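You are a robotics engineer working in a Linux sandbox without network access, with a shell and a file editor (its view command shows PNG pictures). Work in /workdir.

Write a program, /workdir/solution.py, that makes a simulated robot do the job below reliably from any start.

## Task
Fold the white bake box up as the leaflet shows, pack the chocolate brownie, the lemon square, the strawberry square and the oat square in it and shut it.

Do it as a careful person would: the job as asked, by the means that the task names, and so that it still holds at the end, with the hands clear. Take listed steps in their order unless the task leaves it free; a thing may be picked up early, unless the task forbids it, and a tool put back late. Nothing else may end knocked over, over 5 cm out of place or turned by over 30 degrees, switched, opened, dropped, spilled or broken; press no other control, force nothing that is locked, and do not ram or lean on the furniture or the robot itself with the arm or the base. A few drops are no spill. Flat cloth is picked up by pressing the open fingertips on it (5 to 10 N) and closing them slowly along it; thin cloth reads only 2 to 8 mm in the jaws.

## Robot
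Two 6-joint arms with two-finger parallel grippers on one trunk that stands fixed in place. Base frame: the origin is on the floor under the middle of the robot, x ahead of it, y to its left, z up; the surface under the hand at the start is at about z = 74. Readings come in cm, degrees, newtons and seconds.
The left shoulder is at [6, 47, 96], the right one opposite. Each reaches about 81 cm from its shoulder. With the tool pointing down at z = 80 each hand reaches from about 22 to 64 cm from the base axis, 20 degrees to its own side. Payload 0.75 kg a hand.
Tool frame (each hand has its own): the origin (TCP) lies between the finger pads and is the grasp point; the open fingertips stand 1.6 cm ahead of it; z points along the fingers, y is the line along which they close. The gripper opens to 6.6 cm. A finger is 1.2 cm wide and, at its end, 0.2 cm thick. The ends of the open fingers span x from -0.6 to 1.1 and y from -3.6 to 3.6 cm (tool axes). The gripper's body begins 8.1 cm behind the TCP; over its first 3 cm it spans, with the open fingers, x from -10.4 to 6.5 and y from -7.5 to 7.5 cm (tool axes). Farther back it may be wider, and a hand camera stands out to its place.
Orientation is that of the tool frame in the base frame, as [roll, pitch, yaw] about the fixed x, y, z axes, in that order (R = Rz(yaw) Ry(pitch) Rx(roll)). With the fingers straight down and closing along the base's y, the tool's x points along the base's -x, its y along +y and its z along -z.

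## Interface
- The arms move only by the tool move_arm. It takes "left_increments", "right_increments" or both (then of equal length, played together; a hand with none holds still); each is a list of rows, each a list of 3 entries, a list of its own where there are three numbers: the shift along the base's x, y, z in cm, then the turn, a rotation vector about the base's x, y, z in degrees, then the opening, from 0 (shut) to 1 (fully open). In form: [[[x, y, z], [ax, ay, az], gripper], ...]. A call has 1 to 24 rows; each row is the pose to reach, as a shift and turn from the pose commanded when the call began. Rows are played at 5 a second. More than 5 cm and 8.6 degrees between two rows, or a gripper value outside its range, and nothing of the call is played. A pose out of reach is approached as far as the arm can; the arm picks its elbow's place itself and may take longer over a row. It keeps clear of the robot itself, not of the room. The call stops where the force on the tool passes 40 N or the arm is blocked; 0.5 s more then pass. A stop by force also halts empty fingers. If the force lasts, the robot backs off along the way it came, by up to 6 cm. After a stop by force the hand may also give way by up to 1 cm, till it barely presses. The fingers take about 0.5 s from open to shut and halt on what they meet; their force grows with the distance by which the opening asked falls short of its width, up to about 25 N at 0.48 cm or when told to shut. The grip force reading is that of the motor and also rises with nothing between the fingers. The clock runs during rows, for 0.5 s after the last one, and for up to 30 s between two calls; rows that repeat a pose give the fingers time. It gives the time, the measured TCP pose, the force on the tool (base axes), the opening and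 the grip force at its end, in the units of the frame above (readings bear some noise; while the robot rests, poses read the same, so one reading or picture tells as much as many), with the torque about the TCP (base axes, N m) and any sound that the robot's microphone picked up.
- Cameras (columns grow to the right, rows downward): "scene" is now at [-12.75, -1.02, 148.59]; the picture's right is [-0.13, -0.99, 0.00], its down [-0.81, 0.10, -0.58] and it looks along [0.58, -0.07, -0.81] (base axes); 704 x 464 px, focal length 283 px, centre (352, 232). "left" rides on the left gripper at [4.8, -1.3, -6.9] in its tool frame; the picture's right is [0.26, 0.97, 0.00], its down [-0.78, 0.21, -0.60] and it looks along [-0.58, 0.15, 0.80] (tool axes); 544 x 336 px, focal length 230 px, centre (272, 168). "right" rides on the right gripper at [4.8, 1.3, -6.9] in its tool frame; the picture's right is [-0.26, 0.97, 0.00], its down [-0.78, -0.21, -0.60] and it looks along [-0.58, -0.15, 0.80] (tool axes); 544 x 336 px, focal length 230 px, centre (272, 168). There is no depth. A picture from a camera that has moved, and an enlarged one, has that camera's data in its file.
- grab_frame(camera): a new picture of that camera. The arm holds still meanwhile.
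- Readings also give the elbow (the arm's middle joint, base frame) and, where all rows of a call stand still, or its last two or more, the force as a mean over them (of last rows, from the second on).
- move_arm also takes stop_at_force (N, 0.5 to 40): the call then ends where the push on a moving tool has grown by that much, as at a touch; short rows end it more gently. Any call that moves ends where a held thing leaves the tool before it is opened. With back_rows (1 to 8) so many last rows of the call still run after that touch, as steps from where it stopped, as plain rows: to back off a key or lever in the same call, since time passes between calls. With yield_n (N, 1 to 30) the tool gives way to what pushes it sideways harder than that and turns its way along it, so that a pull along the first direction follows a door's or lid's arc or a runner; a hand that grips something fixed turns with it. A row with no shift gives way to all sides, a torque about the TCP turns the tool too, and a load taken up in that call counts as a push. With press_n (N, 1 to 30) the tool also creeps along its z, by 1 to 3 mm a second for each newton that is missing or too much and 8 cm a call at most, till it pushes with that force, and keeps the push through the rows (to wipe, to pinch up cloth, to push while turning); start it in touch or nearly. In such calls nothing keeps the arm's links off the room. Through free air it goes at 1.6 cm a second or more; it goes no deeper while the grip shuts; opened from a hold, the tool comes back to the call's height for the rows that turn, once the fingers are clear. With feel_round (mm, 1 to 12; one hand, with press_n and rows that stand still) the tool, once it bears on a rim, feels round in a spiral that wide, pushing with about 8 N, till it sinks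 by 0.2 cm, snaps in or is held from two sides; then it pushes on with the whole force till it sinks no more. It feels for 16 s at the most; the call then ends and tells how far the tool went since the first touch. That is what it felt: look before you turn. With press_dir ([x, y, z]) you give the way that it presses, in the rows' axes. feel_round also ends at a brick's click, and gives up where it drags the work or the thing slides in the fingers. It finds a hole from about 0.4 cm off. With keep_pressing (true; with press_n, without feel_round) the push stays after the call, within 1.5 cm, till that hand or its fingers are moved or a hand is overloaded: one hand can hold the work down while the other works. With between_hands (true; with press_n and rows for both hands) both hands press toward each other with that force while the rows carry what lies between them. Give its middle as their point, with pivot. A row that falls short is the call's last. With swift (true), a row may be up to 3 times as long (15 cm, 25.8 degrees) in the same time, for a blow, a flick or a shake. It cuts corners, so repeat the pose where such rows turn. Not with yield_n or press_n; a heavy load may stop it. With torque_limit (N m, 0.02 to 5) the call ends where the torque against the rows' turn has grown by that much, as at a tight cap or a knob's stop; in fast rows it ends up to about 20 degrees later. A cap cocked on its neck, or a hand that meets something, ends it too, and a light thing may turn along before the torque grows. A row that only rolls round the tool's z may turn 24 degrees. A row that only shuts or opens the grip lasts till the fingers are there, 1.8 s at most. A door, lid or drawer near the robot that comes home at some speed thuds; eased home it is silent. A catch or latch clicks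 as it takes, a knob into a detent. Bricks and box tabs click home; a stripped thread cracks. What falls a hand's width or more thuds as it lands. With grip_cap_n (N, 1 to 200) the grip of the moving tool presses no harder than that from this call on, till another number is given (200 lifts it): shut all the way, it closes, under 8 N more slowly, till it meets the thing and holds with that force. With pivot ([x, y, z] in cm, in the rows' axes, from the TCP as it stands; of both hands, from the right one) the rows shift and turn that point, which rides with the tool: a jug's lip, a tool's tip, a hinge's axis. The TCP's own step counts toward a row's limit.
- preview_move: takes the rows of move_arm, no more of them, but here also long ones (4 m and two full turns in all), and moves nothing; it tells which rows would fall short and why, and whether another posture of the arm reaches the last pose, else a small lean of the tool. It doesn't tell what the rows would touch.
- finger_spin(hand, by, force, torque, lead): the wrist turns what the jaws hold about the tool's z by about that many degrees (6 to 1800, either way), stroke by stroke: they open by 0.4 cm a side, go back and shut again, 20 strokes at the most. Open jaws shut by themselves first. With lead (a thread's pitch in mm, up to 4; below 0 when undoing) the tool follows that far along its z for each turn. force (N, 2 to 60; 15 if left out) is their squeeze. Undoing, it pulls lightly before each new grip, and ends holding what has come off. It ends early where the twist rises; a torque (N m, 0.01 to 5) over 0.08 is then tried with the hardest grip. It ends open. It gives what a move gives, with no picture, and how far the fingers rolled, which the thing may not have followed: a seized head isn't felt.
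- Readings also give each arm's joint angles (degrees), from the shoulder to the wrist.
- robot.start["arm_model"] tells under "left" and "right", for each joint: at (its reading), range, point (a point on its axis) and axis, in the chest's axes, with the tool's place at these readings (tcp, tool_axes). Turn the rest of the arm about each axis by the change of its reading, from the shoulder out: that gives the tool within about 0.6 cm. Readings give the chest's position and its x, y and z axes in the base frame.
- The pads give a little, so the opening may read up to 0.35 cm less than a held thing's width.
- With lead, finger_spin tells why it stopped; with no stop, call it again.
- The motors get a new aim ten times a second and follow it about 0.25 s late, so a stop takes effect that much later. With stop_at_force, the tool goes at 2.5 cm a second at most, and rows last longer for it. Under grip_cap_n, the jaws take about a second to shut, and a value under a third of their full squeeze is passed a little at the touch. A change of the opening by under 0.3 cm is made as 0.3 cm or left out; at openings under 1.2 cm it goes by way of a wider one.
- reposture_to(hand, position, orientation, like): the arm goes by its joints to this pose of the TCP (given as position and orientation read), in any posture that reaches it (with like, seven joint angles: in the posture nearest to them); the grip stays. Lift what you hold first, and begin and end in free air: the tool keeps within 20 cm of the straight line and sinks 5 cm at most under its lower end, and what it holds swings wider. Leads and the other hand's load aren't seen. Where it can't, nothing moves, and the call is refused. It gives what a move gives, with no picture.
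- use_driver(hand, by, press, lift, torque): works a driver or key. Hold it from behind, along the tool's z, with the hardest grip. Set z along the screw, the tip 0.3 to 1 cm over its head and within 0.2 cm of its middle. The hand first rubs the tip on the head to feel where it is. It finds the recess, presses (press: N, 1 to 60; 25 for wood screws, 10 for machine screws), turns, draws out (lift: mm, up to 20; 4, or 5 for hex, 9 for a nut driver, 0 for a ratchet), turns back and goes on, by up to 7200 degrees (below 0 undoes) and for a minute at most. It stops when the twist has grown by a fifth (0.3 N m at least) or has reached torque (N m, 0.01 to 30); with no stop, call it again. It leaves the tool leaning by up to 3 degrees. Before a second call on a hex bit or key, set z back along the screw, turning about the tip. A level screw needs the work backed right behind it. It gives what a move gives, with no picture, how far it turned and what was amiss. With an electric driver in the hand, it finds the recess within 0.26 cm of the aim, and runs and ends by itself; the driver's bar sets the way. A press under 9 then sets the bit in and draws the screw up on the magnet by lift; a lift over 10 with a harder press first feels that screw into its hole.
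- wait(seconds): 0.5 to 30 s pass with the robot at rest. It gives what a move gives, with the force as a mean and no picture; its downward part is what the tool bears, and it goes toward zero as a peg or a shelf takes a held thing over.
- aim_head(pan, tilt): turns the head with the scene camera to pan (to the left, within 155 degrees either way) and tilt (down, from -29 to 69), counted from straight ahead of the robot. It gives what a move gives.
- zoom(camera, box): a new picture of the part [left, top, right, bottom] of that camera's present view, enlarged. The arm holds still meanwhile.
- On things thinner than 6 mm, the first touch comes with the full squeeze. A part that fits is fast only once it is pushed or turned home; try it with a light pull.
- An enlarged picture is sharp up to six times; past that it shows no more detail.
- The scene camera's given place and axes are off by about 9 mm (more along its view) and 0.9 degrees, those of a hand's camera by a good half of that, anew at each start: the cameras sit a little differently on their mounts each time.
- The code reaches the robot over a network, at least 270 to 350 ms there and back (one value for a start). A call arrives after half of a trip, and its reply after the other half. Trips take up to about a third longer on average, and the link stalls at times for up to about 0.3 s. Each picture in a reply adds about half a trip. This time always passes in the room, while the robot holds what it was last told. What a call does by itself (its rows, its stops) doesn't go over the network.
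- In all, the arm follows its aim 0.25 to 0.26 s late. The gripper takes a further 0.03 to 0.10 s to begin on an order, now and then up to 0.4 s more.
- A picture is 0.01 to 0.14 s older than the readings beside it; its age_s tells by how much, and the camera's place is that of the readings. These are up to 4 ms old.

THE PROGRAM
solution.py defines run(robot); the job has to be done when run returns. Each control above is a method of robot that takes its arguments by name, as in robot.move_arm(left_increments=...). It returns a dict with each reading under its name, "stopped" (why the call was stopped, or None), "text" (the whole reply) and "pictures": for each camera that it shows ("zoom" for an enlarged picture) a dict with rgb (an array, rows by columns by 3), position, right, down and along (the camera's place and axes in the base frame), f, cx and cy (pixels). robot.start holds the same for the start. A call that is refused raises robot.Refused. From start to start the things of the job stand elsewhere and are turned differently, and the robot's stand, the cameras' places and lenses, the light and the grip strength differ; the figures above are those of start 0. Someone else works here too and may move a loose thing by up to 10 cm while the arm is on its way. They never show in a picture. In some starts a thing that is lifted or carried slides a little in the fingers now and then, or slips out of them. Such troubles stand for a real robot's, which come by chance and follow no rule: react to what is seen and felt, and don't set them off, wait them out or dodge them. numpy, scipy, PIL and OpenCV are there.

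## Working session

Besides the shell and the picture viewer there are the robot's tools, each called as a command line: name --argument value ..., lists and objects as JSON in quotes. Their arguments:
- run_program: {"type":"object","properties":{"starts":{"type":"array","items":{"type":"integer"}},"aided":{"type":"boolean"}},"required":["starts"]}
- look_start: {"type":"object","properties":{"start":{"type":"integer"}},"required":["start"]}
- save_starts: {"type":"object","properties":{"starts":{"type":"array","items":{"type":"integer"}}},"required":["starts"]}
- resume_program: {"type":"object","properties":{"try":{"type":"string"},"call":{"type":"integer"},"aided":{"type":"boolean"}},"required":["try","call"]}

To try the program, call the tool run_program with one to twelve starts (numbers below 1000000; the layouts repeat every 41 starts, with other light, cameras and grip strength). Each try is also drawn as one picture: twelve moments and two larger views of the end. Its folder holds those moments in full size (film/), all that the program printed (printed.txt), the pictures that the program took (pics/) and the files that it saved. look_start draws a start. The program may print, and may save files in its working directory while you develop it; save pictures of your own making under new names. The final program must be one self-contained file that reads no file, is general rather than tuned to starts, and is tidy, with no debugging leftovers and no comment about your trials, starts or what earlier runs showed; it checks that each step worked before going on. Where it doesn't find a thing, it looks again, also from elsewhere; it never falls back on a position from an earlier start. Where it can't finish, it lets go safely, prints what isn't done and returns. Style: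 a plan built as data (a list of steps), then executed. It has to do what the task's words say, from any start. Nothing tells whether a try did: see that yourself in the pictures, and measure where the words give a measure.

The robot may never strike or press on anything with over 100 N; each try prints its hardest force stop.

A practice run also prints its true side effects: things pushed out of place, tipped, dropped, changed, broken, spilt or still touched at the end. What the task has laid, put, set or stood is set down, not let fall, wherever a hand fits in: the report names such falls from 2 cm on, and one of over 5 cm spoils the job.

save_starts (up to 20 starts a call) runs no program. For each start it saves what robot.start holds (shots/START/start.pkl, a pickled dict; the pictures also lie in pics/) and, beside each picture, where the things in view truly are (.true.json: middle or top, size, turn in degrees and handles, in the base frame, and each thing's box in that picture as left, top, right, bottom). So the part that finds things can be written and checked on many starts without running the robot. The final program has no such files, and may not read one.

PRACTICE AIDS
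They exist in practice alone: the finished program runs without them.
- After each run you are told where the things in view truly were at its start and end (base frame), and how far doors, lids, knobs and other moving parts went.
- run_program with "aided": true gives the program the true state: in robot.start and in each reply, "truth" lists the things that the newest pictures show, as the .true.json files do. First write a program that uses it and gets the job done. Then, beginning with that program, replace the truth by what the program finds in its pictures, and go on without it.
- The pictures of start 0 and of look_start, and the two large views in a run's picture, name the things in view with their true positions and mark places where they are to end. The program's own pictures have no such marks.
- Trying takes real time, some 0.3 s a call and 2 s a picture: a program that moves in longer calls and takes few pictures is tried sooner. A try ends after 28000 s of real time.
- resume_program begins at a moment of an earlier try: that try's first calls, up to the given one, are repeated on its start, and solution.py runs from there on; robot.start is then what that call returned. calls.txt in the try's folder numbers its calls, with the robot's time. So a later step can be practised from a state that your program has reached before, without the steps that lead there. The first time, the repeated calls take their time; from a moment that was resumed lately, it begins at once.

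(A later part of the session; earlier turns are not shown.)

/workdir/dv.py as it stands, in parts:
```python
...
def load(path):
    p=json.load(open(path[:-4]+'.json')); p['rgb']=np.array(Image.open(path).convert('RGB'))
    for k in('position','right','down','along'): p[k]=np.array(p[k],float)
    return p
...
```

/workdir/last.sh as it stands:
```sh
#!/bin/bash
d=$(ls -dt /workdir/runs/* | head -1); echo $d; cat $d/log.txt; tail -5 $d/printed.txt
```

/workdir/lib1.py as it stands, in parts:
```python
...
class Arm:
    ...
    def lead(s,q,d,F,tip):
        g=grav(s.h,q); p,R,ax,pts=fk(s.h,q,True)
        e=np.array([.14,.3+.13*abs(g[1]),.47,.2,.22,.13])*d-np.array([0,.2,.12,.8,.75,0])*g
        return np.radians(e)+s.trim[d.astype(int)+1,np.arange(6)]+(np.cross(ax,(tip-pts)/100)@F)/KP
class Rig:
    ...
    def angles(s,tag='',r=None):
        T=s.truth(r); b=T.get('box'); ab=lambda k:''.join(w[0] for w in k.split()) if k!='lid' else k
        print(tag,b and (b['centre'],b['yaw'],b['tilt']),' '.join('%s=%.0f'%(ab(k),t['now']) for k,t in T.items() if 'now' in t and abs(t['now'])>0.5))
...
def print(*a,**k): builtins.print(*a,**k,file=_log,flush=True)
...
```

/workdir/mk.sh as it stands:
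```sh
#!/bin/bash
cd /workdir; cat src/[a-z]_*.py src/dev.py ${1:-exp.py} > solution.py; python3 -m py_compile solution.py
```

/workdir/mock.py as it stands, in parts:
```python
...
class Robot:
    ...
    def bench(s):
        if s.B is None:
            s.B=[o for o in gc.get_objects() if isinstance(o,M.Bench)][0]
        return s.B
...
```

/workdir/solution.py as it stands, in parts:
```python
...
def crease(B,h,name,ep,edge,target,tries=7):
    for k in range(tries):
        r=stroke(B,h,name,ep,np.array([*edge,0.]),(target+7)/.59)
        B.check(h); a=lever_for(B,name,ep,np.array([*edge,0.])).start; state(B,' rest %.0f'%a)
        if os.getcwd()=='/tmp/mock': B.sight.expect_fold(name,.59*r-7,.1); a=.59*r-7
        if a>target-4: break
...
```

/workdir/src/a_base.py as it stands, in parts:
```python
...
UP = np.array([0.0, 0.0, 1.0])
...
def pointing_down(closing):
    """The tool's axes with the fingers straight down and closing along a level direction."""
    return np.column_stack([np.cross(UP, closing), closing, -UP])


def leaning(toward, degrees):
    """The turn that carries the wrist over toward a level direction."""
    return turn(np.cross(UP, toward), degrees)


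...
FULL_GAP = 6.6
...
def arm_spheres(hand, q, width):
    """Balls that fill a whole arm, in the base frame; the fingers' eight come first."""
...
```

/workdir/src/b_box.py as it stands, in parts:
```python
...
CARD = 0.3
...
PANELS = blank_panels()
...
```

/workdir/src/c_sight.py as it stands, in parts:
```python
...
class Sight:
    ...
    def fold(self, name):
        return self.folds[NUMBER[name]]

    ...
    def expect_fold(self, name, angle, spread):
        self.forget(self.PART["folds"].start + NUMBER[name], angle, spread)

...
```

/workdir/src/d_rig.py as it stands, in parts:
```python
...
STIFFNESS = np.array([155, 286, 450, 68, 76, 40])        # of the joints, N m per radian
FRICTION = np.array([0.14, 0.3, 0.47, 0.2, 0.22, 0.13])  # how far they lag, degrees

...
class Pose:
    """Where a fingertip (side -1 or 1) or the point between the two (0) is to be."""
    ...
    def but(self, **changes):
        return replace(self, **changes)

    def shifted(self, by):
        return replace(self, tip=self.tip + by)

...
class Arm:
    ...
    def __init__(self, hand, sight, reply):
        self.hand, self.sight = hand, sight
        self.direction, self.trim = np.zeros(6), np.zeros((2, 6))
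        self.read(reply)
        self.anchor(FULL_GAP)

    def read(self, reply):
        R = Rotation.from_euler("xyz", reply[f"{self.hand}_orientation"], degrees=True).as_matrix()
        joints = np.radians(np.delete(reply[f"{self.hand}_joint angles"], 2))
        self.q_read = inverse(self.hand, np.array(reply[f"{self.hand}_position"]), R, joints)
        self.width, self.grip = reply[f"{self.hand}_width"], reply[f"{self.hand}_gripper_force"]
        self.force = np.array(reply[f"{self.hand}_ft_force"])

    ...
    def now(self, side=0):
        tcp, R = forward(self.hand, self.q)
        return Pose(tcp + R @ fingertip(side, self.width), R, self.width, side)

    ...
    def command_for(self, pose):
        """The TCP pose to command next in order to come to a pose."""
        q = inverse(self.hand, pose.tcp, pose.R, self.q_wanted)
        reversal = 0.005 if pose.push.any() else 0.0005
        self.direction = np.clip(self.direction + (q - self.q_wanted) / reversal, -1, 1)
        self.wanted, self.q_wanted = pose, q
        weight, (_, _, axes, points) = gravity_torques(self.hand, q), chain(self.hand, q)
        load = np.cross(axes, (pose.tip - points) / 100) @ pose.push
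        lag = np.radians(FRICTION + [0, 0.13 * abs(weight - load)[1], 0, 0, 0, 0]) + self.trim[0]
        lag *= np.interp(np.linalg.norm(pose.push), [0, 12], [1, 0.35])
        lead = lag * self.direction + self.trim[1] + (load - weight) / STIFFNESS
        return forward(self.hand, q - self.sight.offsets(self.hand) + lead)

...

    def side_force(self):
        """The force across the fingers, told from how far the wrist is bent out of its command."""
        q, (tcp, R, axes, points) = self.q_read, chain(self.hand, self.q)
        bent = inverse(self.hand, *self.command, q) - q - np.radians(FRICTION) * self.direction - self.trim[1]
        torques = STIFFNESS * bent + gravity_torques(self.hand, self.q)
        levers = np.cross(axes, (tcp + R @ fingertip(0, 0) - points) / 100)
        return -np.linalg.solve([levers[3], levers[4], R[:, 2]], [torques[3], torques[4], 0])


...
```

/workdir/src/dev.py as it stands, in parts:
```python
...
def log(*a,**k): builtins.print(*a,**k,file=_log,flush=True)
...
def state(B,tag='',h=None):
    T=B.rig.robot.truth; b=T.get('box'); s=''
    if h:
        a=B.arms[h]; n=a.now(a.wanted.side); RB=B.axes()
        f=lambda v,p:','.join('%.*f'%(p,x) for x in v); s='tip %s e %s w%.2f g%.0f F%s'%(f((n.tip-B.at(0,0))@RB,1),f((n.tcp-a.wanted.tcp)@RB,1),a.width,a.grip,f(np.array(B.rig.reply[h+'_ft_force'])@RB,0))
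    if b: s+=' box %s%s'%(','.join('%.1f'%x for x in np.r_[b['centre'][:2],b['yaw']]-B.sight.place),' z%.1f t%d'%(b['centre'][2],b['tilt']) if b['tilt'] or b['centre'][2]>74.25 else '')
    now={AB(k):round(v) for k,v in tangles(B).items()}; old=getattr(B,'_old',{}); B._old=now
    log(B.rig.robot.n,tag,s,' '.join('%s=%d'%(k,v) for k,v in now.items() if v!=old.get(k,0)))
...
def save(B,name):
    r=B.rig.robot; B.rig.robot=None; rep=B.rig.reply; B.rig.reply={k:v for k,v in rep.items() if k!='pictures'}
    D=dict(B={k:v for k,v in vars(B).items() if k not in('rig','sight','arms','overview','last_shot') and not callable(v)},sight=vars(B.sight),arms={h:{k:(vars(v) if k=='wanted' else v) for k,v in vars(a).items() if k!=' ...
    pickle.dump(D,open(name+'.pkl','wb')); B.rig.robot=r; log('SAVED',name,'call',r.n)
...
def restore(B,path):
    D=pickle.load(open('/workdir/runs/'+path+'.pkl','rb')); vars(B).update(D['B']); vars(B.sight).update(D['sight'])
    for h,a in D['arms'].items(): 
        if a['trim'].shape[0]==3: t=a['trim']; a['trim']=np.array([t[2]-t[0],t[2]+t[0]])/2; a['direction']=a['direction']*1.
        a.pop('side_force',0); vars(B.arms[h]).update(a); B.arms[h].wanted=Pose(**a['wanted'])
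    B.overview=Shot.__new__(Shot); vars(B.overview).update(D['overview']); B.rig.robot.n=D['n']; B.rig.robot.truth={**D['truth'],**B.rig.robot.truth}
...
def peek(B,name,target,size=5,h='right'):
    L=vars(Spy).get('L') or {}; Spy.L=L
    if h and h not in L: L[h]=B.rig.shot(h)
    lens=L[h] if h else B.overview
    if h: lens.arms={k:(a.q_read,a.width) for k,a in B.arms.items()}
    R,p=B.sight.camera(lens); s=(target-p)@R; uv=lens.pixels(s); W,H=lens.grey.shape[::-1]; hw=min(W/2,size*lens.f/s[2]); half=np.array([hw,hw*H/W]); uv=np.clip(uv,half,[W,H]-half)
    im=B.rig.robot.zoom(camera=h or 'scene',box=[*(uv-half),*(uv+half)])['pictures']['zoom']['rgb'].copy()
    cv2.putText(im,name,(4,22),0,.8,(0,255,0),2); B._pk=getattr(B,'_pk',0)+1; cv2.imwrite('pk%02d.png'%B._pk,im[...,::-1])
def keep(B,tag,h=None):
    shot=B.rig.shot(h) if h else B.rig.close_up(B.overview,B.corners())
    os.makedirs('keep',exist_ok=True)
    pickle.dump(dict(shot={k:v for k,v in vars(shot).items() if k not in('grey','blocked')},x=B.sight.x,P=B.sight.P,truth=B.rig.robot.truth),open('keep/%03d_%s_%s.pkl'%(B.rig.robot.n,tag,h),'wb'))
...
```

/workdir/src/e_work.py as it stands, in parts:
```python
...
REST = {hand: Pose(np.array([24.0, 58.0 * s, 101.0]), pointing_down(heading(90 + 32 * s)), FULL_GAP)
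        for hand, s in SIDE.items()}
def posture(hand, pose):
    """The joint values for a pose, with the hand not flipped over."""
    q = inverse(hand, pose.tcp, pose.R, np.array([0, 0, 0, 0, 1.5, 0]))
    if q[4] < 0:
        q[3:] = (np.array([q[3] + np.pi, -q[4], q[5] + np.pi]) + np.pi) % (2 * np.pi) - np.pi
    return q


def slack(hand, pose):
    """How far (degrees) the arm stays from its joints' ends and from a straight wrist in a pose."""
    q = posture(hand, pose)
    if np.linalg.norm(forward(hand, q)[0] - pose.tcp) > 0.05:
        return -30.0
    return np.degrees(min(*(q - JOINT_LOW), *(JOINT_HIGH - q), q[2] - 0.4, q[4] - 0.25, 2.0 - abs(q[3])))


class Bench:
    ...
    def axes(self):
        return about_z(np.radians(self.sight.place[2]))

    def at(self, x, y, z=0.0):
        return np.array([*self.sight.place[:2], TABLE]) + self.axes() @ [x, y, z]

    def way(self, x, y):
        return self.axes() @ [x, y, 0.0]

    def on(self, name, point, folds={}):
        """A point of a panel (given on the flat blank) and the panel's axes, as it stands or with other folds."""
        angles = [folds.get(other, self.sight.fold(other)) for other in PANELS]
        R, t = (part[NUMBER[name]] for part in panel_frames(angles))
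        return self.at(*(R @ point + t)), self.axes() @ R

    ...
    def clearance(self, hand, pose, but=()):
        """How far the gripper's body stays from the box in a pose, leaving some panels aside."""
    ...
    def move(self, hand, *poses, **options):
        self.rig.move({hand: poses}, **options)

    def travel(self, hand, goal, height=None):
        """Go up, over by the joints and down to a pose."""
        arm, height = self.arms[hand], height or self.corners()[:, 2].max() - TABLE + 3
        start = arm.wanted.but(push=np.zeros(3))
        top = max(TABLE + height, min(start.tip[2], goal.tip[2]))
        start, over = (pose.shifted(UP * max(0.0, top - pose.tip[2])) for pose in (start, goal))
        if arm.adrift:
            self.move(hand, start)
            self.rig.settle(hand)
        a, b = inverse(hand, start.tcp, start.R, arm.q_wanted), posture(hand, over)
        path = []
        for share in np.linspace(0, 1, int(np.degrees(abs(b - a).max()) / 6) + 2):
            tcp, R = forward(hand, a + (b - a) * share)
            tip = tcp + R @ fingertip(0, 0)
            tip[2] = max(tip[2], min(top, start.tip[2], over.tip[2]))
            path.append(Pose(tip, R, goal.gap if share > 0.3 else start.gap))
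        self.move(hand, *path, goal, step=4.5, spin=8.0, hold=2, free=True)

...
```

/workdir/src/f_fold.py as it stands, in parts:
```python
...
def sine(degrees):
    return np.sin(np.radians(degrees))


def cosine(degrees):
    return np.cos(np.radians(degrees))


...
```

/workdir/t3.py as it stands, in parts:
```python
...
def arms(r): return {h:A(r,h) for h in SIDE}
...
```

resume_program --try "017_start8" --call 60 --aided true

```text
start 8: the program ran to its end; ended at 395 s after 103 calls; force stops 0; side effects: none; picture: runs/044_start8/film.png
truly, at the start (base frame, cm): white bake box middle [40.4, 20.9, 74.1], turned -14.0 degrees; chocolate brownie middle [62.3, -30.2, 76.2], turned 37.0 degrees; white bake box inside top [40.4, 21.1, 74.3], turned -14.0 degrees; lemon square middle [57.0, -23.9, 76.2], turned 30.0 degrees; strawberry square middle [53.0, -16.6, 76.2], turned 36.0 degrees; oat square middle [47.8, -10.3, 76.2], turned 32.0 degrees; white bake box front wall middle [37.8, 10.1, 74.1], turned to -0.0 degrees (shut 90.0, open 0.0); white bake box wall top middle [37.1, 7.4, 74.1], turned to -0.0 degrees (shut 90.0, open 0.0); white bake box left front ear middle [27.4, 12.5, 74.1], turned to -0.0 degrees (shut 90.0, open 0.0); white bake box inner wall middle [36.5, 4.7, 74.1], turned to 0.0 degrees (shut 90.0, open 0.0); white bake box left side middle [30.1, 23.4, 74.1], turned to 0.0 degrees (shut 90.0, open 0.0); white bake box right front ear middle [48.1, 7.5, 74.1], turned to -0.0 degrees (shut 90.0, open 0.0); slate board middle [55.0, -20.2, 74.6], turned 34.0 degrees; white bake box right side middle [50.7, 18.4, 74.1], turned to 0.0 degrees (shut 90.0, open 0.0); white bake box back wall middle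 [43.0, 31.7, 74.1], turned to -0.0 degrees (shut 90.0, open 0.0); white bake box left back ear middle [32.7, 34.2, 74.1], turned to 0.0 degrees (shut 90.0, open 0.0)
truly, at the end (base frame, cm): white bake box middle [38.3, 21.7, 74.2], turned -20.0 degrees; chocolate brownie middle [62.3, -30.2, 76.2], turned 37.0 degrees; white bake box inside top [38.3, 21.9, 74.3], turned -20.0 degrees; lemon square middle [57.0, -23.9, 76.2], turned 30.0 degrees; strawberry square middle [53.0, -16.6, 76.2], turned 36.0 degrees; oat square middle [47.8, -10.3, 76.2], turned 32.0 degrees; white bake box right side middle [47.1, 18.5, 76.3], turned to 60.1 degrees (shut 90.0, open 0.0); white bake box right front ear middle [43.3, 8.0, 76.3], turned to 0.0 degrees (shut 90.0, open 0.0); white bake box right back ear middle [50.8, 29.0, 76.3], turned to 0.1 degrees (shut 90.0, open 0.0); white bake box front wall middle [34.5, 11.2, 74.2], turned to 0.0 degrees (shut 90.0, open 0.0); white bake box back wall middle [42.0, 32.2, 74.1], turned to -0.0 degrees (shut 90.0, open 0.0); white bake box wall top middle [33.6, 8.6, 74.2], turned to -0.0 degrees (shut 90.0, open 0.0); white bake box left side middle [30.4, 24.5, 76.6], turned to 84.2 degrees (shut 90.0, open 0.0); white bake box inner wall middle [32.6, 6.0, 74.2], turned to -0.0 degrees (shut 90.0, open 0.0); white bake box left front ear middle [26.0, 14.2, 76.5], turned to -13.0 degrees (shut 90.0, open 0.0); white bake box left back ear middle [33.5, 35.1, 76.5], turned to -13.1 degrees (shut 90.0, open 0.0)
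truly, parts that move: white bake box front wall turns from 90 (shut) to 0 (open) degrees: -0 at the start, -0 to 0.4 on the way, 0 at the end; white bake box wall top turns from 90 (shut) to 0 (open) degrees: -0 at the start, -0 to -0 on the way, -0 at the end; white bake box left front ear turns from 90 (shut) to 0 (open) degrees: -0 at the start, -31.2 to -0 on the way, -13 at the end; white bake box inner wall turns from 90 (shut) to 0 (open) degrees: 0 at the start, 0 to 0 on the way, -0 at the end; white bake box left side turns from 90 (shut) to 0 (open) degrees: 0 at the start, 0 to 149.2 on the way, 84.2 at the end; white bake box right front ear turns from 90 (shut) to 0 (open) degrees: -0 at the start, -0 to 0.1 on the way, 0 at the end; white bake box right side turns from 90 (shut) to 0 (open) degrees: 0 at the start, 0 to 111.4 on the way, 60.1 at the end; white bake box back wall turns from 90 (shut) to 0 (open) degrees: -0 at the start, -0 to 0.1 on the way, -0 at the end
```

```bash
cd /workdir; ./last.sh | cut -c1-170 | head -50
```

```text
/workdir/runs/044_start8
65 ls pinch -0 d1.2 r42 tip -7.1,-0.1,0.3 e -0.2,0.0,0.0 w6.02 g12 F-1,1,20 box 0.4,-0.0,-0.3 
67  to 52 w5.67 tip -7.1,-0.1,0.4 e -0.1,0.0,-0.1 w5.46 g8 F-15,5,34 box 0.5,-0.0,-0.3 ls=54
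69  rest 24  box 0.6,-0.1,-0.2 ls=24
73 ls pinch 24 d1.6 r42 tip -6.9,0.2,0.3 e -0.2,0.0,0.0 w5.81 g13 F2,0,26 box 0.4,0.0,-0.2 
75  to 81 w5.05 tip -6.8,0.2,0.4 e 0.1,-0.0,-0.3 w4.23 g0 F-12,5,31 box 0.4,0.0,-0.2 ls=88
77  rest 43  box 0.6,-0.1,-0.2 ls=43
81 ls pinch 43 d2.5 r42 tip -5.9,0.2,0.3 e 0.0,0.0,0.0 w5.49 g4 F2,-1,14 box 0.3,0.0,-0.2 ls=48
83  rolled tip -5.7,0.2,0.4 e -0.1,-0.1,-0.1 w4.69 g0 F-15,5,28 box 0.6,-0.1,-0.2 ls=92
84  to 148 w1.54 tip -5.7,0.0,0.4 e -0.0,-0.1,-0.1 w1.44 g0 F-9,3,25 box 1.0,-0.3,-0.2 lfe=-1 ls=132 lbe=-1
86  rest 70  box 0.6,-0.1,-0.3 ls=70
90 ls pinch 70 d4.3 r42 tip -4.0,0.1,0.3 e -0.1,-0.0,0.0 w6.05 g0 F-3,3,19 box 0.5,-0.1,-0.3 
92  rolled tip -3.9,0.1,0.4 e 0.0,-0.0,-0.2 w5.74 g0 F-13,3,25 box 0.5,-0.1,-0.3 ls=99
93  to 161 w1.76 tip -3.7,-0.1,0.4 e 0.1,-0.1,0.1 w2.06 g11 F-11,3,26 box 1.1,-0.5,-1.3 lfe=-20 ls=146 lbe=-20
95  rest 80  box 0.6,-0.0,-0.2 lfe=-7 ls=80 lbe=-8
99 ls pinch 80 d4.7 r42 tip -3.7,0.2,0.3 e -0.3,0.0,0.0 w5.67 g0 F-4,0,18 box 0.4,-0.0,-0.3 
101  rolled tip -3.5,0.1,0.4 e -0.1,-0.1,-0.1 w6.26 g0 F-13,4,26 box 0.6,-0.1,-0.3 ls=96
102  to 161 w1.91 tip -3.4,-0.0,0.4 e 0.0,-0.2,0.1 w2.10 g8 F-9,3,26 box 1.1,-0.4,-0.3 lfe=-31 ls=149 lbe=-32
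104  rest 85  box 0.6,-0.1,0.3 lfe=-13 ls=85 lbe=-13
108 rs pinch 0 d1.1 r30 tip 7.3,-0.1,0.3 e 0.2,0.0,-0.0 w5.88 g13 F0,-1,26 box 0.7,-0.1,0.8 
110  rolled tip 7.2,0.0,0.4 e 0.1,0.1,-0.1 w5.56 g8 F10,-4,19 box 0.6,-0.1,0.8 rs=39
111  to 38 w5.80 tip 7.2,0.1,0.4 e -0.2,0.1,-0.3 w4.76 g0 F7,-3,18 box 0.1,0.2,0.8 rs=15
113  rest 15  box 0.5,-0.0,0.4 
117 rs pinch 15 d1.4 r30 tip 6.8,0.1,0.3 e -0.0,-0.0,0.0 w5.98 g13 F-3,-0,18 box 0.6,-0.1,0.3 rs=16
119  to 54 w5.73 tip 6.8,0.1,0.4 e -0.0,0.0,-0.1 w5.42 g8 F10,-4,17 box 0.6,-0.1,0.3 rs=55
121  rest 25  box 0.5,-0.0,0.7 rs=25
125 rs pinch 25 d1.5 r28 tip 6.7,0.0,0.3 e -0.0,-0.0,-0.0 w5.71 g12 F0,-0,22 box 0.6,-0.1,0.6 
127  to 63 w5.39 tip 6.8,0.1,0.4 e -0.1,0.1,-0.2 w4.83 g6 F8,-2,15 box 0.3,0.1,0.6 ls=84 rs=60
129  rest 29  box 0.5,0.0,0.8 rs=29
133 rs pinch 29 d1.8 r28 tip 6.6,-0.0,0.3 e -0.0,-0.0,-0.0 w5.63 g9 F1,-0,20 box 0.6,-0.1,0.8 rs=30
135  to 69 w5.35 tip 6.5,0.1,0.4 e -0.1,0.1,-0.2 w4.72 g4 F9,-3,16 box 0.4,0.0,0.8 rs=68
137  rest 33  box 0.5,-0.0,0.3 rs=33
141 rs pinch 33 d2.1 r26 tip 6.3,0.1,0.3 e -0.1,-0.0,-0.0 w5.63 g7 F1,-0,18 box 0.6,-0.1,0.3 rs=37
143  to 72 w5.38 tip 6.2,0.1,0.3 e -0.2,0.0,-0.2 w4.62 g0 F7,-3,14 box 0.5,-0.1,0.3 rs=76
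145  rest 38  box 0.5,-0.0,0.6 rs=38
149 rs pinch 38 d2.2 r24 tip 6.2,0.0,0.3 e -0.1,-0.0,-0.0 w5.49 g5 F-0,-1,21 box 0.7,-0.1,0.5 rs=42
151  rolled tip 6.0,0.1,0.3 e 0.2,0.1,-0.0 w5.18 g0 F10,-3,14 box 0.6,-0.0,0.5 rs=68
152  to 133 w1.87 tip 5.9,0.2,0.3 e -0.0,0.2,-0.1 w1.82 g0 F10,-3,15 box 0.1,0.2,0.5 rs=106
154  rest 55  box 0.5,-0.0,0.2 rs=55
158 rs pinch 55 d3.3 r22 tip 5.0,-0.1,0.3 e 0.2,-0.0,-0.1 w6.23 g1 F2,-0,17 box 0.7,-0.1,0.2 
160  rolled tip 5.0,-0.1,0.3 e 0.2,0.0,-0.0 w6.09 g0 F7,-2,13 box 0.7,-0.1,0.2 rs=70
161  to 143 w2.48 tip 4.9,0.0,0.3 e 0.1,0.1,-0.0 w2.52 g2 F8,-3,14 box 0.1,0.2,0.2 rs=111
163  rest 60  box 0.5,-0.0,-0.0 rs=60
SAVED sides call 163
```

```bash
cd /workdir
cat >> src/f_fold.py <<'E'


def hands_apart(poses):
    """The gap between the two arms in these poses."""
    a, b = (arm_spheres(hand, posture(hand, pose), pose.opening) for hand, pose in poses.items())
    return (np.linalg.norm(a[:, None, :3] - b[:, :3], axis=2) - a[:, None, 3] - b[:, 3]).min()


def holding_pose(bench, spot, others):
    """How the right hand best presses both fingertips on a flat spot while the left goes through some poses."""
    def merit(pose):
        return min(slack("right", pose) / 3, bench.clearance("right", pose), 4,
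                   *(hands_apart({"right": pose, "left": other}) for other in others))

    poses = []
    for lean in (15, 25, 35, 42):
        for toward in map(heading, range(-150, -49, 15)):
            for s in (-1, 1):
                R = leaning(toward, lean) @ pointing_down(s * np.cross(UP, toward))
                poses.append(Pose(spot + UP * (CARD + 0.6 * sine(lean)), R))
    best = max(poses, key=merit)
    log('holder', merit(best), best.R[:, 2], best.R[:, 0])
    return best


def hold_down(bench, pose, force=22):
    bench.travel("right", pose.shifted(UP * 4))
    bench.move("right", pose.shifted(UP * 0.3), pose.but(push=-force * UP), step=1.2, hold=2)


def let_go(bench):
    pose = bench.arms["right"].wanted.but(push=np.zeros(3))
    bench.move("right", pose.shifted(UP * 0.6), pose.shifted(UP * 6), step=2)
    bench.travel("right", REST["right"])


def flank(R, direction, height):
    """How far a finger stands out from its pad's middle in a direction, at a height over its tip."""
    x, y, _ = abs(direction @ R)
    return x * (0.6 + 0.25 * height) + y * (0.2 + 0.38 * height)


def sweep_poses(bench, name, R, angles):
    """The shut fingers, upright, as they push a panel that hangs on a flat one through these angles."""
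    panel, poses = PANELS[name], []
    middle, out = bench.at(*panel.crease[:2], CARD / 2), bench.way(*panel.out[:2])
    for angle in angles:
        top = panel.length * sine(angle)
        z = top - 1.3 * sine(max(90, angle))
        at_face = (z * cosine(angle) + CARD / 2) / sine(angle) + flank(R, out, 0)
        at_edge = panel.length * cosine(angle) + CARD / 2 * sine(angle) + flank(R, out, top - z)
        poses.append(Pose(middle + out * max(at_face, at_edge) + UP * z, R, 0.0))
    return poses


def sweep(bench, name, R, goal):
    start, out = bench.sight.fold(name), bench.way(*PANELS[name].out[:2])
    poses = sweep_poses(bench, name, R, np.linspace(start, goal, 12))
    before = poses[0].shifted(out * 1.2)
    bench.travel("left", before.shifted(UP * 3))
    bench.move("left", before, *poses[:4], hold=2)
    state(bench, f' sweep {bench.arms["left"].side_force()}', "left")
    bench.move("left", *poses[4:8], hold=2)
    state(bench, f' sweep {bench.arms["left"].side_force()}', "left")
    bench.move("left", *poses[8:], hold=2)
    state(bench, f' sweep {bench.arms["left"].side_force()}', "left")
    back = sweep_poses(bench, name, R, np.linspace(goal, 75, 5))
    bench.move("left", *back, back[-1].shifted(out * 0.5 + UP * 4))


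def ear_poses(bench, name, side, angles):
    """One finger takes an ear round its crease; toward the end the other one backs the side wall up."""
    panel, depth = PANELS[name], 1.6
    sign = np.sign(panel.crease[0])
    hinge = bench.on(panel.parent, [sign * 12.85, panel.crease[1], 0])[0]
    along, inward = bench.way(*panel.out[:2]), bench.way(-sign, 0)
    R, poses = pointing_down(side * inward), []
    for angle in angles:
        radial = along * cosine(angle) + inward * sine(angle)
        outer = along * sine(angle) - inward * cosine(angle)
        reach = abs(outer @ along) * (0.6 + 0.25 * depth) + max(0, -outer @ inward) * (0.2 + 0.38 * depth)
        tip = hinge + radial * 3.3 + outer * (reach + CARD / 2) - UP * depth
        gap = (tip - hinge) @ inward + CARD / 2 + np.interp(angle, [60, 90, 120], [4, 1.0, 0])
        poses.append(Pose(tip, R, FULL_GAP if angle < 60 else min(FULL_GAP, gap), side))
    return poses


def fold_ear(bench, name, side, goal):
    start = bench.sight.fold(name)
    poses = ear_poses(bench, name, side, [start - 22, *np.linspace(start, goal, 15)])
    bench.travel("left", poses[0].shifted(UP * 4))
    for k in range(0, 16, 4):
        bench.move("left", *poses[k:k + 4], jaw=0.6, hold=2, grip_cap_n=15)
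        state(bench, f' ear {bench.arms["left"].side_force()}', "left")
    back = ear_poses(bench, name, side, np.linspace(goal, 70, 6))
    bench.move("left", *back, back[-1].shifted(UP * 5), jaw=0.8)
E
cat > exp.py <<'E'
EARS=['left back ear','right back ear','left front ear','right front ear']
def main(B):
    restore(B,'044_start8/sides'); h='left'
    Rs=[pointing_down(B.way(*d)) for d in ((1,0),(0,1),(-1,0),(0,-1))]
    sides={n:max((-1,1),key=lambda s:min(slack(h,p) for p in ear_poses(B,n,s,[0,90,160]))) for n in EARS}
    for n in EARS: log(n,[(s,round(min(slack(h,p) for p in ear_poses(B,n,s,[0,90,160]))),np.round(ear_poses(B,n,s,[0])[0].R[:,0]@B.axes(),1)) for s in (-1,1)])
    R=max(Rs,key=lambda R:min(slack(h,p) for p in sweep_poses(B,'right side',R,[60,160])))
    others=[p for n in EARS[2:] for p in ear_poses(B,n,sides[n],[-20,45,90,160])]+sweep_poses(B,'right side',R,[60,160])
    hp=holding_pose(B,B.at(0,-16.3),others)
    hold_down(B,hp); state(B,'hold','right')
    sweep(B,'right side',R,158); B.check(h); state(B,'rest','right'); keep(B,'sides')
    save(B,'held')
    for n in EARS:
        fold_ear(B,n,sides[n],165); B.check(h); state(B,'rest '+n,'right')
    keep(B,'ears'); peek(B,'ears',B.at(0,0,2),18,None)
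    let_go(B); B.check(h); state(B,'free'); peek(B,'ears',B.at(0,0,2),18,None)
    save(B,'ears')
E
./mk.sh; python3 mock.py 8 2>&1 | tail -3; cat /tmp/mock/log.txt | cut -c1-150 | head -12
```

```text
mock ok; limit rows 16 [(199, 'left', array([ 40.,  72.,  19.,   3.,  87., 107.]))] [199, 200, 201]
left back ear [(-1, 16, array([-0., -1.,  0.])), (1, 16, array([0., 1., 0.]))]
right back ear [(-1, 22, array([0., 1., 0.])), (1, 22, array([-0., -1.,  0.]))]
left front ear [(-1, 25, array([-0., -1.,  0.])), (1, 26, array([0., 1., 0.]))]
right front ear [(-1, 7, array([0., 1., 0.])), (1, 8, array([-0., -1.,  0.]))]
holder 3.0023814480811915 [-0.    0.57 -0.82] [-0.    0.82  0.57]
166 hold tip -0.0,-16.3,0.6 e 0.0,0.0,0.0 w6.60 g0 F0,0,0 box 2.6,-0.8,6.0 lfe=0 ls=0 rs=0 lbe=0
169  sweep [-0.34 -1.28  0.  ] tip 9.3,-0.0,3.7 e 0.0,0.0,-0.0 w0.00 g0 F0,0,0 box 2.6,-0.8,6.0 
170  sweep [-0.4  -1.33 -0.  ] tip 6.6,-0.0,3.1 e 0.0,-0.0,0.0 w0.00 g0 F0,0,0 box 2.6,-0.8,6.0 
171  sweep [-0.45 -1.39 -0.  ] tip 5.5,0.0,1.5 e -0.0,0.0,0.0 w0.00 g0 F0,0,0 box 2.6,-0.8,6.0 
173 rest tip -4.3,-16.8,-0.9 e -0.4,-0.8,-1.5 w6.60 g0 F0,0,0 box 0.6,-0.0,0.0 
SAVED held call 174
177  ear [-2.01 -2.92  0.  ] tip -12.7,11.9,-1.5 e -0.0,0.0,0.0 w6.60 g0 F0,0,0 box 0.6,-0.0,0.0 
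```

```bash
cd /workdir; python3 - <<'E'
s=open('exp.py').read()
s=s.replace("sides={n:max((-1,1),key=lambda s:min(slack(h,p) for p in ear_poses(B,n,s,[0,90,160]))) for n in EARS}","sides={n:int(np.sign(PANELS[n].crease[0])) for n in EARS}")
s=s.replace("    for n in EARS: log(n,","    if 0: log(n,")
s=s.replace("    R=max(Rs,key=lambda R:min(slack(h,p) for p in sweep_poses(B,'right side',R,[60,160])))","    R=pointing_down(B.way(-1,0))")
open('exp.py','w').write(s)
E
./mk.sh; python3 mock.py 8 2>&1 | tail -3; cat /tmp/mock/log.txt | cut -c1-150 | head -1
```

```text
mock ok; limit rows 15 [(195, 'left', array([ 40.,  72.,  17.,   3.,  87., 120.]))] [195, 196, 197]
holder 3.0023814480811915 [-0.    0.57 -0.82] [-0.    0.82  0.57]
```

resume_program --try "044_start8" --call 163 --aided true

```text
start 8: the program ran to its end; ended at 464 s after 26 calls; force stops 0; side effects: bake box inner is still touched; picture: runs/045_start8/film.png
truly, at the start (base frame, cm): white bake box middle [40.4, 20.9, 74.1], turned -14.0 degrees; chocolate brownie middle [62.3, -30.2, 76.2], turned 37.0 degrees; white bake box inside top [40.4, 21.1, 74.3], turned -14.0 degrees; lemon square middle [57.0, -23.9, 76.2], turned 30.0 degrees; strawberry square middle [53.0, -16.6, 76.2], turned 36.0 degrees; oat square middle [47.8, -10.3, 76.2], turned 32.0 degrees; white bake box front wall middle [37.8, 10.1, 74.1], turned to -0.0 degrees (shut 90.0, open 0.0); white bake box wall top middle [37.1, 7.4, 74.1], turned to -0.0 degrees (shut 90.0, open 0.0); white bake box left front ear middle [27.4, 12.5, 74.1], turned to -0.0 degrees (shut 90.0, open 0.0); white bake box inner wall middle [36.5, 4.7, 74.1], turned to 0.0 degrees (shut 90.0, open 0.0); white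 bake box left side middle [30.1, 23.4, 74.1], turned to 0.0 degrees (shut 90.0, open 0.0); white bake box right front ear middle [48.1, 7.5, 74.1], turned to -0.0 degrees (shut 90.0, open 0.0); slate board middle [55.0, -20.2, 74.6], turned 34.0 degrees; white bake box right side middle [50.7, 18.4, 74.1], turned to 0.0 degrees (shut 90.0, open 0.0); white bake box back wall middle [43.0, 31.7, 74.1], turned to -0.0 degrees (shut 90.0, open 0.0); white bake box left back ear middle [32.7, 34.2, 74.1], turned to 0.0 degrees (shut 90.0, open 0.0)
truly, at the end (base frame, cm): white bake box middle [38.7, 21.6, 74.2], turned -21.0 degrees; chocolate brownie middle [62.3, -30.2, 76.2], turned 37.0 degrees; white bake box inside top [38.8, 21.7, 74.3], turned -21.0 degrees; lemon square middle [57.0, -23.9, 76.2], turned 30.0 degrees; strawberry square middle [53.0, -16.6, 76.2], turned 36.0 degrees; white bake box inner wall middle [32.7, 6.0, 74.1], turned to 0.2 degrees (shut 90.0, open 0.0); white bake box wall top middle [33.7, 8.6, 74.1], turned to -0.1 degrees (shut 90.0, open 0.0); white bake box front wall middle [34.7, 11.2, 74.2], turned to -0.0 degrees (shut 90.0, open 0.0); white bake box left front ear middle [26.3, 14.4, 76.5], turned to -13.0 degrees (shut 90.0, open 0.0); white bake box right front ear middle [43.3, 7.8, 76.3], turned to -1.3 degrees (shut 90.0, open 0.0); white bake box left side middle [30.9, 24.6, 76.6], turned to 85.1 degrees (shut 90.0, open 0.0); white bake box right side middle [47.3, 18.3, 76.4], turned to 64.6 degrees (shut 90.0, open 0.0); white bake box left back ear middle [35.0, 34.9, 76.6], turned to 2.4 degrees (shut 90.0, open 0.0); white bake box right back ear middle [48.0, 26.9, 77.5], turned to 90.9 degrees (shut 90.0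, open 0.0); white bake box back wall middle [42.7, 32.0, 74.2], turned to -0.0 degrees (shut 90.0, open 0.0); slate board middle [55.0, -20.2, 74.6], turned 34.0 degrees
truly, parts that move: white bake box front wall turns from 90 (shut) to 0 (open) degrees: -0 at the start, -0 to 1.3 on the way, -0 at the end; white bake box wall top turns from 90 (shut) to 0 (open) degrees: -0 at the start, -0.1 to -0 on the way, -0.1 at the end; white bake box left front ear turns from 90 (shut) to 0 (open) degrees: -0 at the start, -31.2 to -0 on the way, -13 at the end; white bake box inner wall turns from 90 (shut) to 0 (open) degrees: 0 at the start, 0 to 0.2 on the way, 0.2 at the end; white bake box left side turns from 90 (shut) to 0 (open) degrees: 0 at the start, 0 to 149.2 on the way, 85.1 at the end; white bake box right front ear turns from 90 (shut) to 0 (open) degrees: -0 at the start, -1.3 to 0.1 on the way, -1.3 at the end; white bake box right side turns from 90 (shut) to 0 (open) degrees: 0 at the start, 0 to 135.2 on the way, 64.6 at the end; white bake box back wall turns from 90 (shut) to 0 (open) degrees: -0 at the start, -5.8 to 0.1 on the way, -0 at the end
```

```bash
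cd /workdir; ./last.sh | cut -c1-170 | head -50
```

```text
/workdir/runs/045_start8
holder 3.0023814480811915 [-0.    0.57 -0.82] [-0.    0.82  0.57]
166 hold tip -0.2,-16.4,0.7 e -0.2,-0.1,0.0 w6.61 g0 F0,-0,14 box 0.5,-0.0,-0.0 
169  sweep [-0.5  -0.86  0.  ] tip 9.7,0.0,4.4 e 0.4,0.0,0.8 w0.00 g10 F7,-1,-0 box 0.5,-0.0,-0.0 rs=74
170  sweep [ 0.87 -0.74  0.03] tip 7.4,-0.0,4.4 e 0.7,-0.0,1.2 w0.00 g10 F6,-0,3 box 0.5,-0.0,-0.0 rs=103
171  sweep [ 1.84 -0.25  0.04] tip 6.2,-0.0,2.2 e 0.7,-0.0,0.7 w0.00 g10 F4,-0,7 box 0.5,-0.0,-0.0 rfe=-1 rs=135 rbe=-1
  look failed (np.int64(24), 27)
173 rest tip -0.1,-16.4,0.7 e -0.2,-0.1,0.0 w6.61 g0 F-0,-3,17 box 0.6,-0.0,0.0 rs=71
SAVED held call 174
176  ear [-2.62 -1.15  0.01] tip -8.8,11.7,3.2 e 0.2,-0.1,-0.0 w6.58 g0 F-4,-1,3 box 0.7,-0.0,0.0 ls=93 lbe=3
177  ear [-3.28 -1.25  0.03] tip -6.5,11.4,3.1 e -0.2,0.3,-0.1 w6.12 g0 F-7,5,3 box 0.7,-0.0,0.0 z74.3 t1 fw=1 ls=116 bw=-6 lbe=14 lid=4
178  ear [-2.07  2.03  0.01] tip -5.2,8.0,3.2 e 0.0,-0.1,0.0 w3.67 g0 F-5,2,3 box 0.9,-0.1,0.0 fw=0 ls=134 bw=0 lbe=-1 lid=0
179  ear [-2.69 -3.43  0.01] tip -7.3,5.4,3.4 e 0.0,0.0,0.2 w1.44 g0 F3,0,-1 box 0.9,-0.1,0.0 ls=107
181 rest left back ear tip -0.1,-16.5,0.7 e -0.1,-0.1,0.0 w6.61 g0 F-1,-4,15 box 0.6,-0.1,0.2 ls=85 lbe=2
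183  ear [ 0.11 -0.56  0.  ] tip 10.0,11.8,3.5 e 0.3,-0.1,0.6 w6.54 g0 F8,-1,-2 box 0.6,-0.1,0.2 rs=75 rbe=5
184  ear [-1.29  0.04 -0.02] tip 7.5,11.3,3.6 e 0.4,0.5,0.7 w5.81 g0 F5,3,-1 box 0.6,-0.1,0.2 rs=93 rbe=30
185  ear [0.64 0.18 0.01] tip 6.5,7.9,3.5 e 0.3,0.1,0.5 w3.78 g0 F4,1,-2 box 0.6,-0.1,0.2 rs=76 rbe=117
186  ear [-1.95  0.65  0.  ] tip 8.5,5.4,3.0 e 0.1,0.1,0.0 w1.44 g0 F-6,1,1 box 0.6,-0.1,0.2 rs=69 rbe=171
188 rest right back ear tip -0.2,-16.5,0.7 e -0.1,-0.1,0.0 w6.61 g0 F-0,-3,16 box 0.5,-0.0,0.1 rs=65 rbe=91
  !! 189 left hand out of reach, approached as far as the arm can: row 12 (row 12: the arm would meet the robot's body; short by 2.5 cm and 2.0 degrees)
Traceback (most recent call last): | File "solution.py", line 1094, in run | File "solution.py", line 1133, in main | File "solution.py", line 1028, in fold_ear | File "s
189 crash  box 0.5,-0.0,0.1 
```

```bash
cd /workdir; cat > t5.py <<'E'
import pickle,sys,numpy as np
np.set_printoptions(precision=2,suppress=True,linewidth=190,sign=' ')
K=np.array([155, 286, 450, 68, 76, 40])
for r in pickle.load(open(sys.argv[1]+'/jr.pkl','rb')):
    if r['h']!='left': continue
    e=np.degrees(r['qc']-r['q']+r['g']/K)
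    print(r['n'],'q',np.degrees(r['q'][[0,1,2,4]]).round(1),'lag',e[[0,1,2,4]],'d',r['d'][[0,1,2,4]].round(1),'g',r['g'][1:3].round(1),'P',round(r['push'][2]))
print(np.degrees(r['trim']))
E
python3 t5.py runs/045_start8 | cut -c1-150
```

```text
167 q [ 33.3  40.4  72.   65.8] lag [-0.24  1.26 -0.3  -0.03] d [-1.  1.  1. -1.] g [ 7.9  3.2] P 0
168 q [ 32.7  43.5  70.   64.5] lag [-0.12  1.64 -0.02  0.07] d [-1.  1.  1. -1.] g [ 8.1  3.2] P 0
169 q [ 33.6  39.3  81.6  56.3] lag [ 0.33 -0.77  0.47 -0.16] d [ 1. -1.  1. -1.] g [ 7.6  3. ] P 0
170 q [ 34.4  35.3  89.5  51.6] lag [ 0.35 -0.17  0.59  0.01] d [ 1. -1.  1. -1.] g [ 7.2  2.9] P 0
171 q [ 34.8  36.2  92.8  47.7] lag [ 0.34  1.94  0.82  0.09] d [ 1.  1.  1. -1.] g [ 7.1  2.7] P 0
172 q [ 33.2  38.5  75.7  63.3] lag [-0.08 -1.09 -0.52  0.34] d [-1. -1. -1.  1.] g [ 7.7  3.1] P 0
175 q [ 24.7  -2.2 143.3  37.1] lag [-0.2   0.62  0.7  -0.54] d [-1.  1.  1. -1.] g [ 3.1  2.2] P 0
176 q [  20.9    9.6  139.8   28.8] lag [-0.49  0.47  0.04 -0.13] d [-1.  1. -1.  1.] g [ 3.9  1.8] P 0
177 q [  21.4   13.1  134.    31.6] lag [ 0.69  0.74 -0.55 -0.22] d [ 1.  1. -1.  1.] g [ 4.3  1.9] P 0
178 q [  27.5   16.2  128.    34.2] lag [ 0.01  0.86 -0.22 -0.26] d [ 1.  1. -1.  1.] g [ 4.8  2. ] P 0
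179 q [  32.3   15.1  129.4   33.4] lag [ 0.39 -0.74  0.22 -0.3 ] d [ 1. -1.  1. -1.] g [ 4.7  2. ] P 0
180 q [  22.7    4.9  131.    41.8] lag [-0.38 -0.9  -0.54  0.43] d [-1. -1. -1.  1.] g [ 4.1  2.4] P 0
182 q [ 21.1  46.9  62.1  69.3] lag [-0.34  1.74 -0.71  0.28] d [-1.  1.  1. -1.] g [ 8.3  3.2] P 0
183 q [ 20.   44.9  72.6  59.8] lag [-0.36 -1.05  0.45 -0.12] d [-1. -1.  1. -1.] g [ 8.1  3.1] P 0
184 q [ 20.6  39.7  82.6  55.1] lag [ 0.74 -0.94  0.66 -0.36] d [ 1. -1.  1. -1.] g [ 7.6  2.9] P 0
185 q [ 24.8  37.   88.2  52.2] lag [ 0.27 -0.94  0.37 -0.09] d [ 1. -1.  1. -1.] g [ 7.3  2.8] P 0
186 q [ 27.6  39.7  84.1  54.4] lag [ 0.24  1.33 -0.27 -0.06] d [ 1.  1. -1.  1.] g [ 7.5  2.9] P 0
187 q [ 21.1  34.7  81.2  61.9] lag [-0.13 -0.9  -0.25 -0.38] d [-1. -1. -1.  1.] g [ 7.4  3.1] P 0
189 q [  62.4    9.6  123.4   45.1] lag [ 0.    0.94  0.32  0.  ] d [ 1.  1.  1. -1.] g [ 4.7  2.5] P 0
[[ 0.07  0.17 -0.15 -0.19 -0.11 -0.02]
 [-0.02 -0.01 -0.2   0.05  0.05 -0.12]]
```

```bash
cd /workdir; cat > t6.py <<'E'
import pickle,sys,glob,numpy as np
np.set_printoptions(precision=3,suppress=True,linewidth=190,sign=' ')
K=np.array([155, 286, 450, 68, 76, 40])
R=[r for f in glob.glob('runs/*/jr.pkl') for r in pickle.load(open(f,'rb')) if not r['push'].any() and 'g' in r]
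for h in ('left','right'):
  S=[r for r in R if r['h']==h]; print(h,len(S))
  if len(S)<10: continue
  for j in range(6):
    e=np.array([np.degrees(r['qc']-r['q']+r['g']/K)[j] for r in S]); d=np.array([r['d'][j] for r in S]); g=np.array([r['g'][j] for r in S])
    ok=(abs(d)>.9)&(abs(e)<3); A=np.c_[np.ones(len(d)),g,d,d*abs(g)][ok] if j in(1,2) else np.c_[np.ones(len(d)),d][ok]; w=np.ones(ok.sum())
    for _ in range(10):
        c=np.linalg.lstsq(A*w[:,None],e[ok]*w,rcond=None)[0]; res=e[ok]-A@c; w=1/np.sqrt(1+(res/.2)**2)
    print(j,c,'mad',np.median(abs(res)).round(2),'p90',np.percentile(abs(res),90).round(2),g.min().round(1),g.max().round(1))
E
python3 t6.py
```

```text
left 178
0 [-0.012  0.119] mad 0.13 p90 0.46 0.0 0.0
1 [-0.422  0.075  0.628  0.067] mad 0.12 p90 0.3 3.1 9.0
2 [ 1.566 -0.481 -1.791  0.738] mad 0.33 p90 0.94 1.8 3.4
3 [-0.007  0.055] mad 0.12 p90 1.3 -0.1 0.3
4 [ 0.12   0.129] mad 0.29 p90 0.98 -0.5 0.5
5 [-0.052  0.085] mad 0.16 p90 0.57 -0.0 0.0
right 2
```

```bash
cd /workdir; python3 - <<'E'
s=open('src/d_rig.py').read()
s=s.replace("FRICTION = np.array([0.14, 0.3, 0.47, 0.2, 0.22, 0.13])","FRICTION = np.array([0.13, 0.45, 0.42, 0.15, 0.2, 0.12])")
s=s.replace("""        self.direction = np.clip(self.direction + (q - self.q_wanted) / reversal, -1, 1)
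""","""        direction = np.clip(self.direction + (q - self.q_wanted) / reversal, -1, 1)
        self.direction, self.extra = direction, self.extra * (direction * self.direction > 0)
""")
s=s.replace("[0, 0.13 * abs(weight - load)[1], 0, 0, 0, 0]) + self.trim[0]","[0, 0.09 * abs(weight - load)[1], 0, 0, 0, 0]) + self.trim[0]")
s=s.replace("""        lead = lag * self.direction + self.trim[1] + (load - weight) / STIFFNESS
""","""        lead = lag * self.direction + self.trim[1] + self.extra + (load - weight) / STIFFNESS
        lead[1] += np.radians(0.075 * (weight[1] - 5.6))
""")
s=s.replace("self.direction, self.trim = np.zeros(6), np.zeros((2, 6))","self.direction, self.extra, self.trim = np.zeros(6), np.zeros(6), np.zeros((2, 6))")
s=s.replace("""    def side_force(self):""","""    def make_up(self):
        \"\"\"Let the next command make up for what the joints have missed.\"\"\"
        missed = self.q_wanted - self.q
        self.extra = (self.extra + missed) * (missed * self.direction > 0)
        self.q_wanted = self.q

    def side_force(self):""")
open('src/d_rig.py','w').write(s)
s=open('src/e_work.py').read()
s=s.replace("""    def travel(self, hand, goal, height=None):""","""    def home_in(self, hand, within=0.2):
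        \"\"\"Bring a hand that bears little or no load closer to where it was sent.\"\"\"
        arm = self.arms[hand]
        for _ in range(3):
            if np.linalg.norm(arm.now().tcp - arm.wanted.tcp) > within:
                arm.make_up()
                self.move(hand, arm.wanted)

    def travel(self, hand, goal, height=None):""")
s=s.replace("""        start = arm.wanted.but(push=np.zeros(3))
""","""        start, arm.extra = arm.wanted.but(push=np.zeros(3)), np.zeros(6)
""")
open('src/e_work.py','w').write(s)
s=open('src/f_fold.py').read()
s=s.replace("""    bench.move("left", *poses[8:], hold=2)
    state(bench, f' sweep {bench.arms["left"].side_force()}', "left")
""","""    bench.move("left", *poses[8:], hold=2)
    state(bench, f' sweep {bench.arms["left"].side_force()}', "left")
    bench.home_in("left")
    state(bench, f' sweep {bench.arms["left"].side_force()}', "left")
""")
a=s.index("def ear_poses"); s=s[:a]+'''def ear_poses(bench, name, angles, pinch):
    """A finger takes an ear round its crease.

    At first that is the outer finger, low down, where it hardly bends the side wall. To pinch, it is the
    inner one, and the outer one backs the side wall up.
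    """
    panel, depth = PANELS[name], 2.0 if pinch else 3.4
    sign = int(np.sign(panel.crease[0]))
    top = bench.on(panel.parent, [sign * 12.85, panel.crease[1], 0])[0]
    hinge = bench.on(panel.parent, [sign * (12.85 - depth * (not pinch)), panel.crease[1], 0])[0]
    along, inward = bench.way(*panel.out[:2]), bench.way(-sign, 0)
    R, poses = pointing_down(sign * inward), []
    for angle in angles:
        radial = along * cosine(angle) + inward * sine(angle)
        outer = along * sine(angle) - inward * cosine(angle)
        back = max(0, outer @ inward * (-1 if pinch else 1))
        reach = abs(outer @ along) * (0.6 + 0.25 * depth) + back * (0.2 + 0.38 * depth)
        tip = hinge + radial * (3.3 if pinch else 4.0) + outer * (reach + CARD / 2)
        tip[2] = top[2] - depth
        gap = (tip - hinge) @ inward + CARD / 2 + np.interp(angle, [60, 90, 120], [3, 1.0, 0])
        poses.append(Pose(tip, R, min(FULL_GAP, gap), sign) if pinch else Pose(tip, R, FULL_GAP, -sign))
    return poses


def fold_ear(bench, name, goal):
    start = bench.sight.fold(name)
    pinch = start > 35
    goal = goal if pinch else 110
    poses = ear_poses(bench, name, [start - 20, *np.linspace(start, goal, 11)], pinch)
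    bench.travel("left", poses[0].shifted(UP * 5))
    for k in range(0, 12, 4):
        bench.move("left", *poses[k:k + 4], jaw=0.6, hold=2, grip_cap_n=15)
        state(bench, f' ear {bench.arms["left"].side_force()}', "left")
    back = ear_poses(bench, name, np.linspace(goal, 0.59 * goal - 22, 5), pinch)
    bench.move("left", *back, back[-1].shifted(UP * 5), jaw=0.8)
'''
open('src/f_fold.py','w').write(s)
s=open('src/dev.py').read()
s=s.replace("a.pop('side_force',0);","a.pop('side_force',0); a.setdefault('extra',np.zeros(6));")
open('src/dev.py','w').write(s)
E
cat > exp.py <<'E'
EARS=['left back ear','right back ear','left front ear','right front ear']
def main(B):
    restore(B,'044_start8/sides'); h='left'; B.arms[h].trim*=0
    R=pointing_down(B.way(-1,0))
    others=[p for n in EARS[2:] for p in ear_poses(B,n,[-20,45,90,110],False)]+sweep_poses(B,'right side',R,[60,160])
    hp=holding_pose(B,B.at(0,-16.3),others)
    hold_down(B,hp); state(B,'hold','right')
    sweep(B,'right side',R,158); B.check(h); state(B,'rest','right'); keep(B,'sides')
    save(B,'held')
    for n in EARS:
        for k in range(3):
            fold_ear(B,n,165); B.check(h); state(B,'rest '+n)
            if os.getcwd()=='/tmp/mock': B.sight.expect_fold(n,55+30*k,.1)
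            if B.sight.fold(n)>78: break
    keep(B,'ears'); peek(B,'ears',B.at(0,0,2),18,None)
    let_go(B); B.check(h); state(B,'free'); peek(B,'ears',B.at(0,0,2),18,None)
    save(B,'ears')
E
./mk.sh; python3 mock.py 8 2>&1 | tail -3; cat /tmp/mock/log.txt | cut -c1-150 | tail -1
```

```text
mock ok; limit rows 8 [(216, 'left', array([ 41.,  71.,  12.,   3.,  95., 121.]))] [216, 217]
SAVED ears call 229
```

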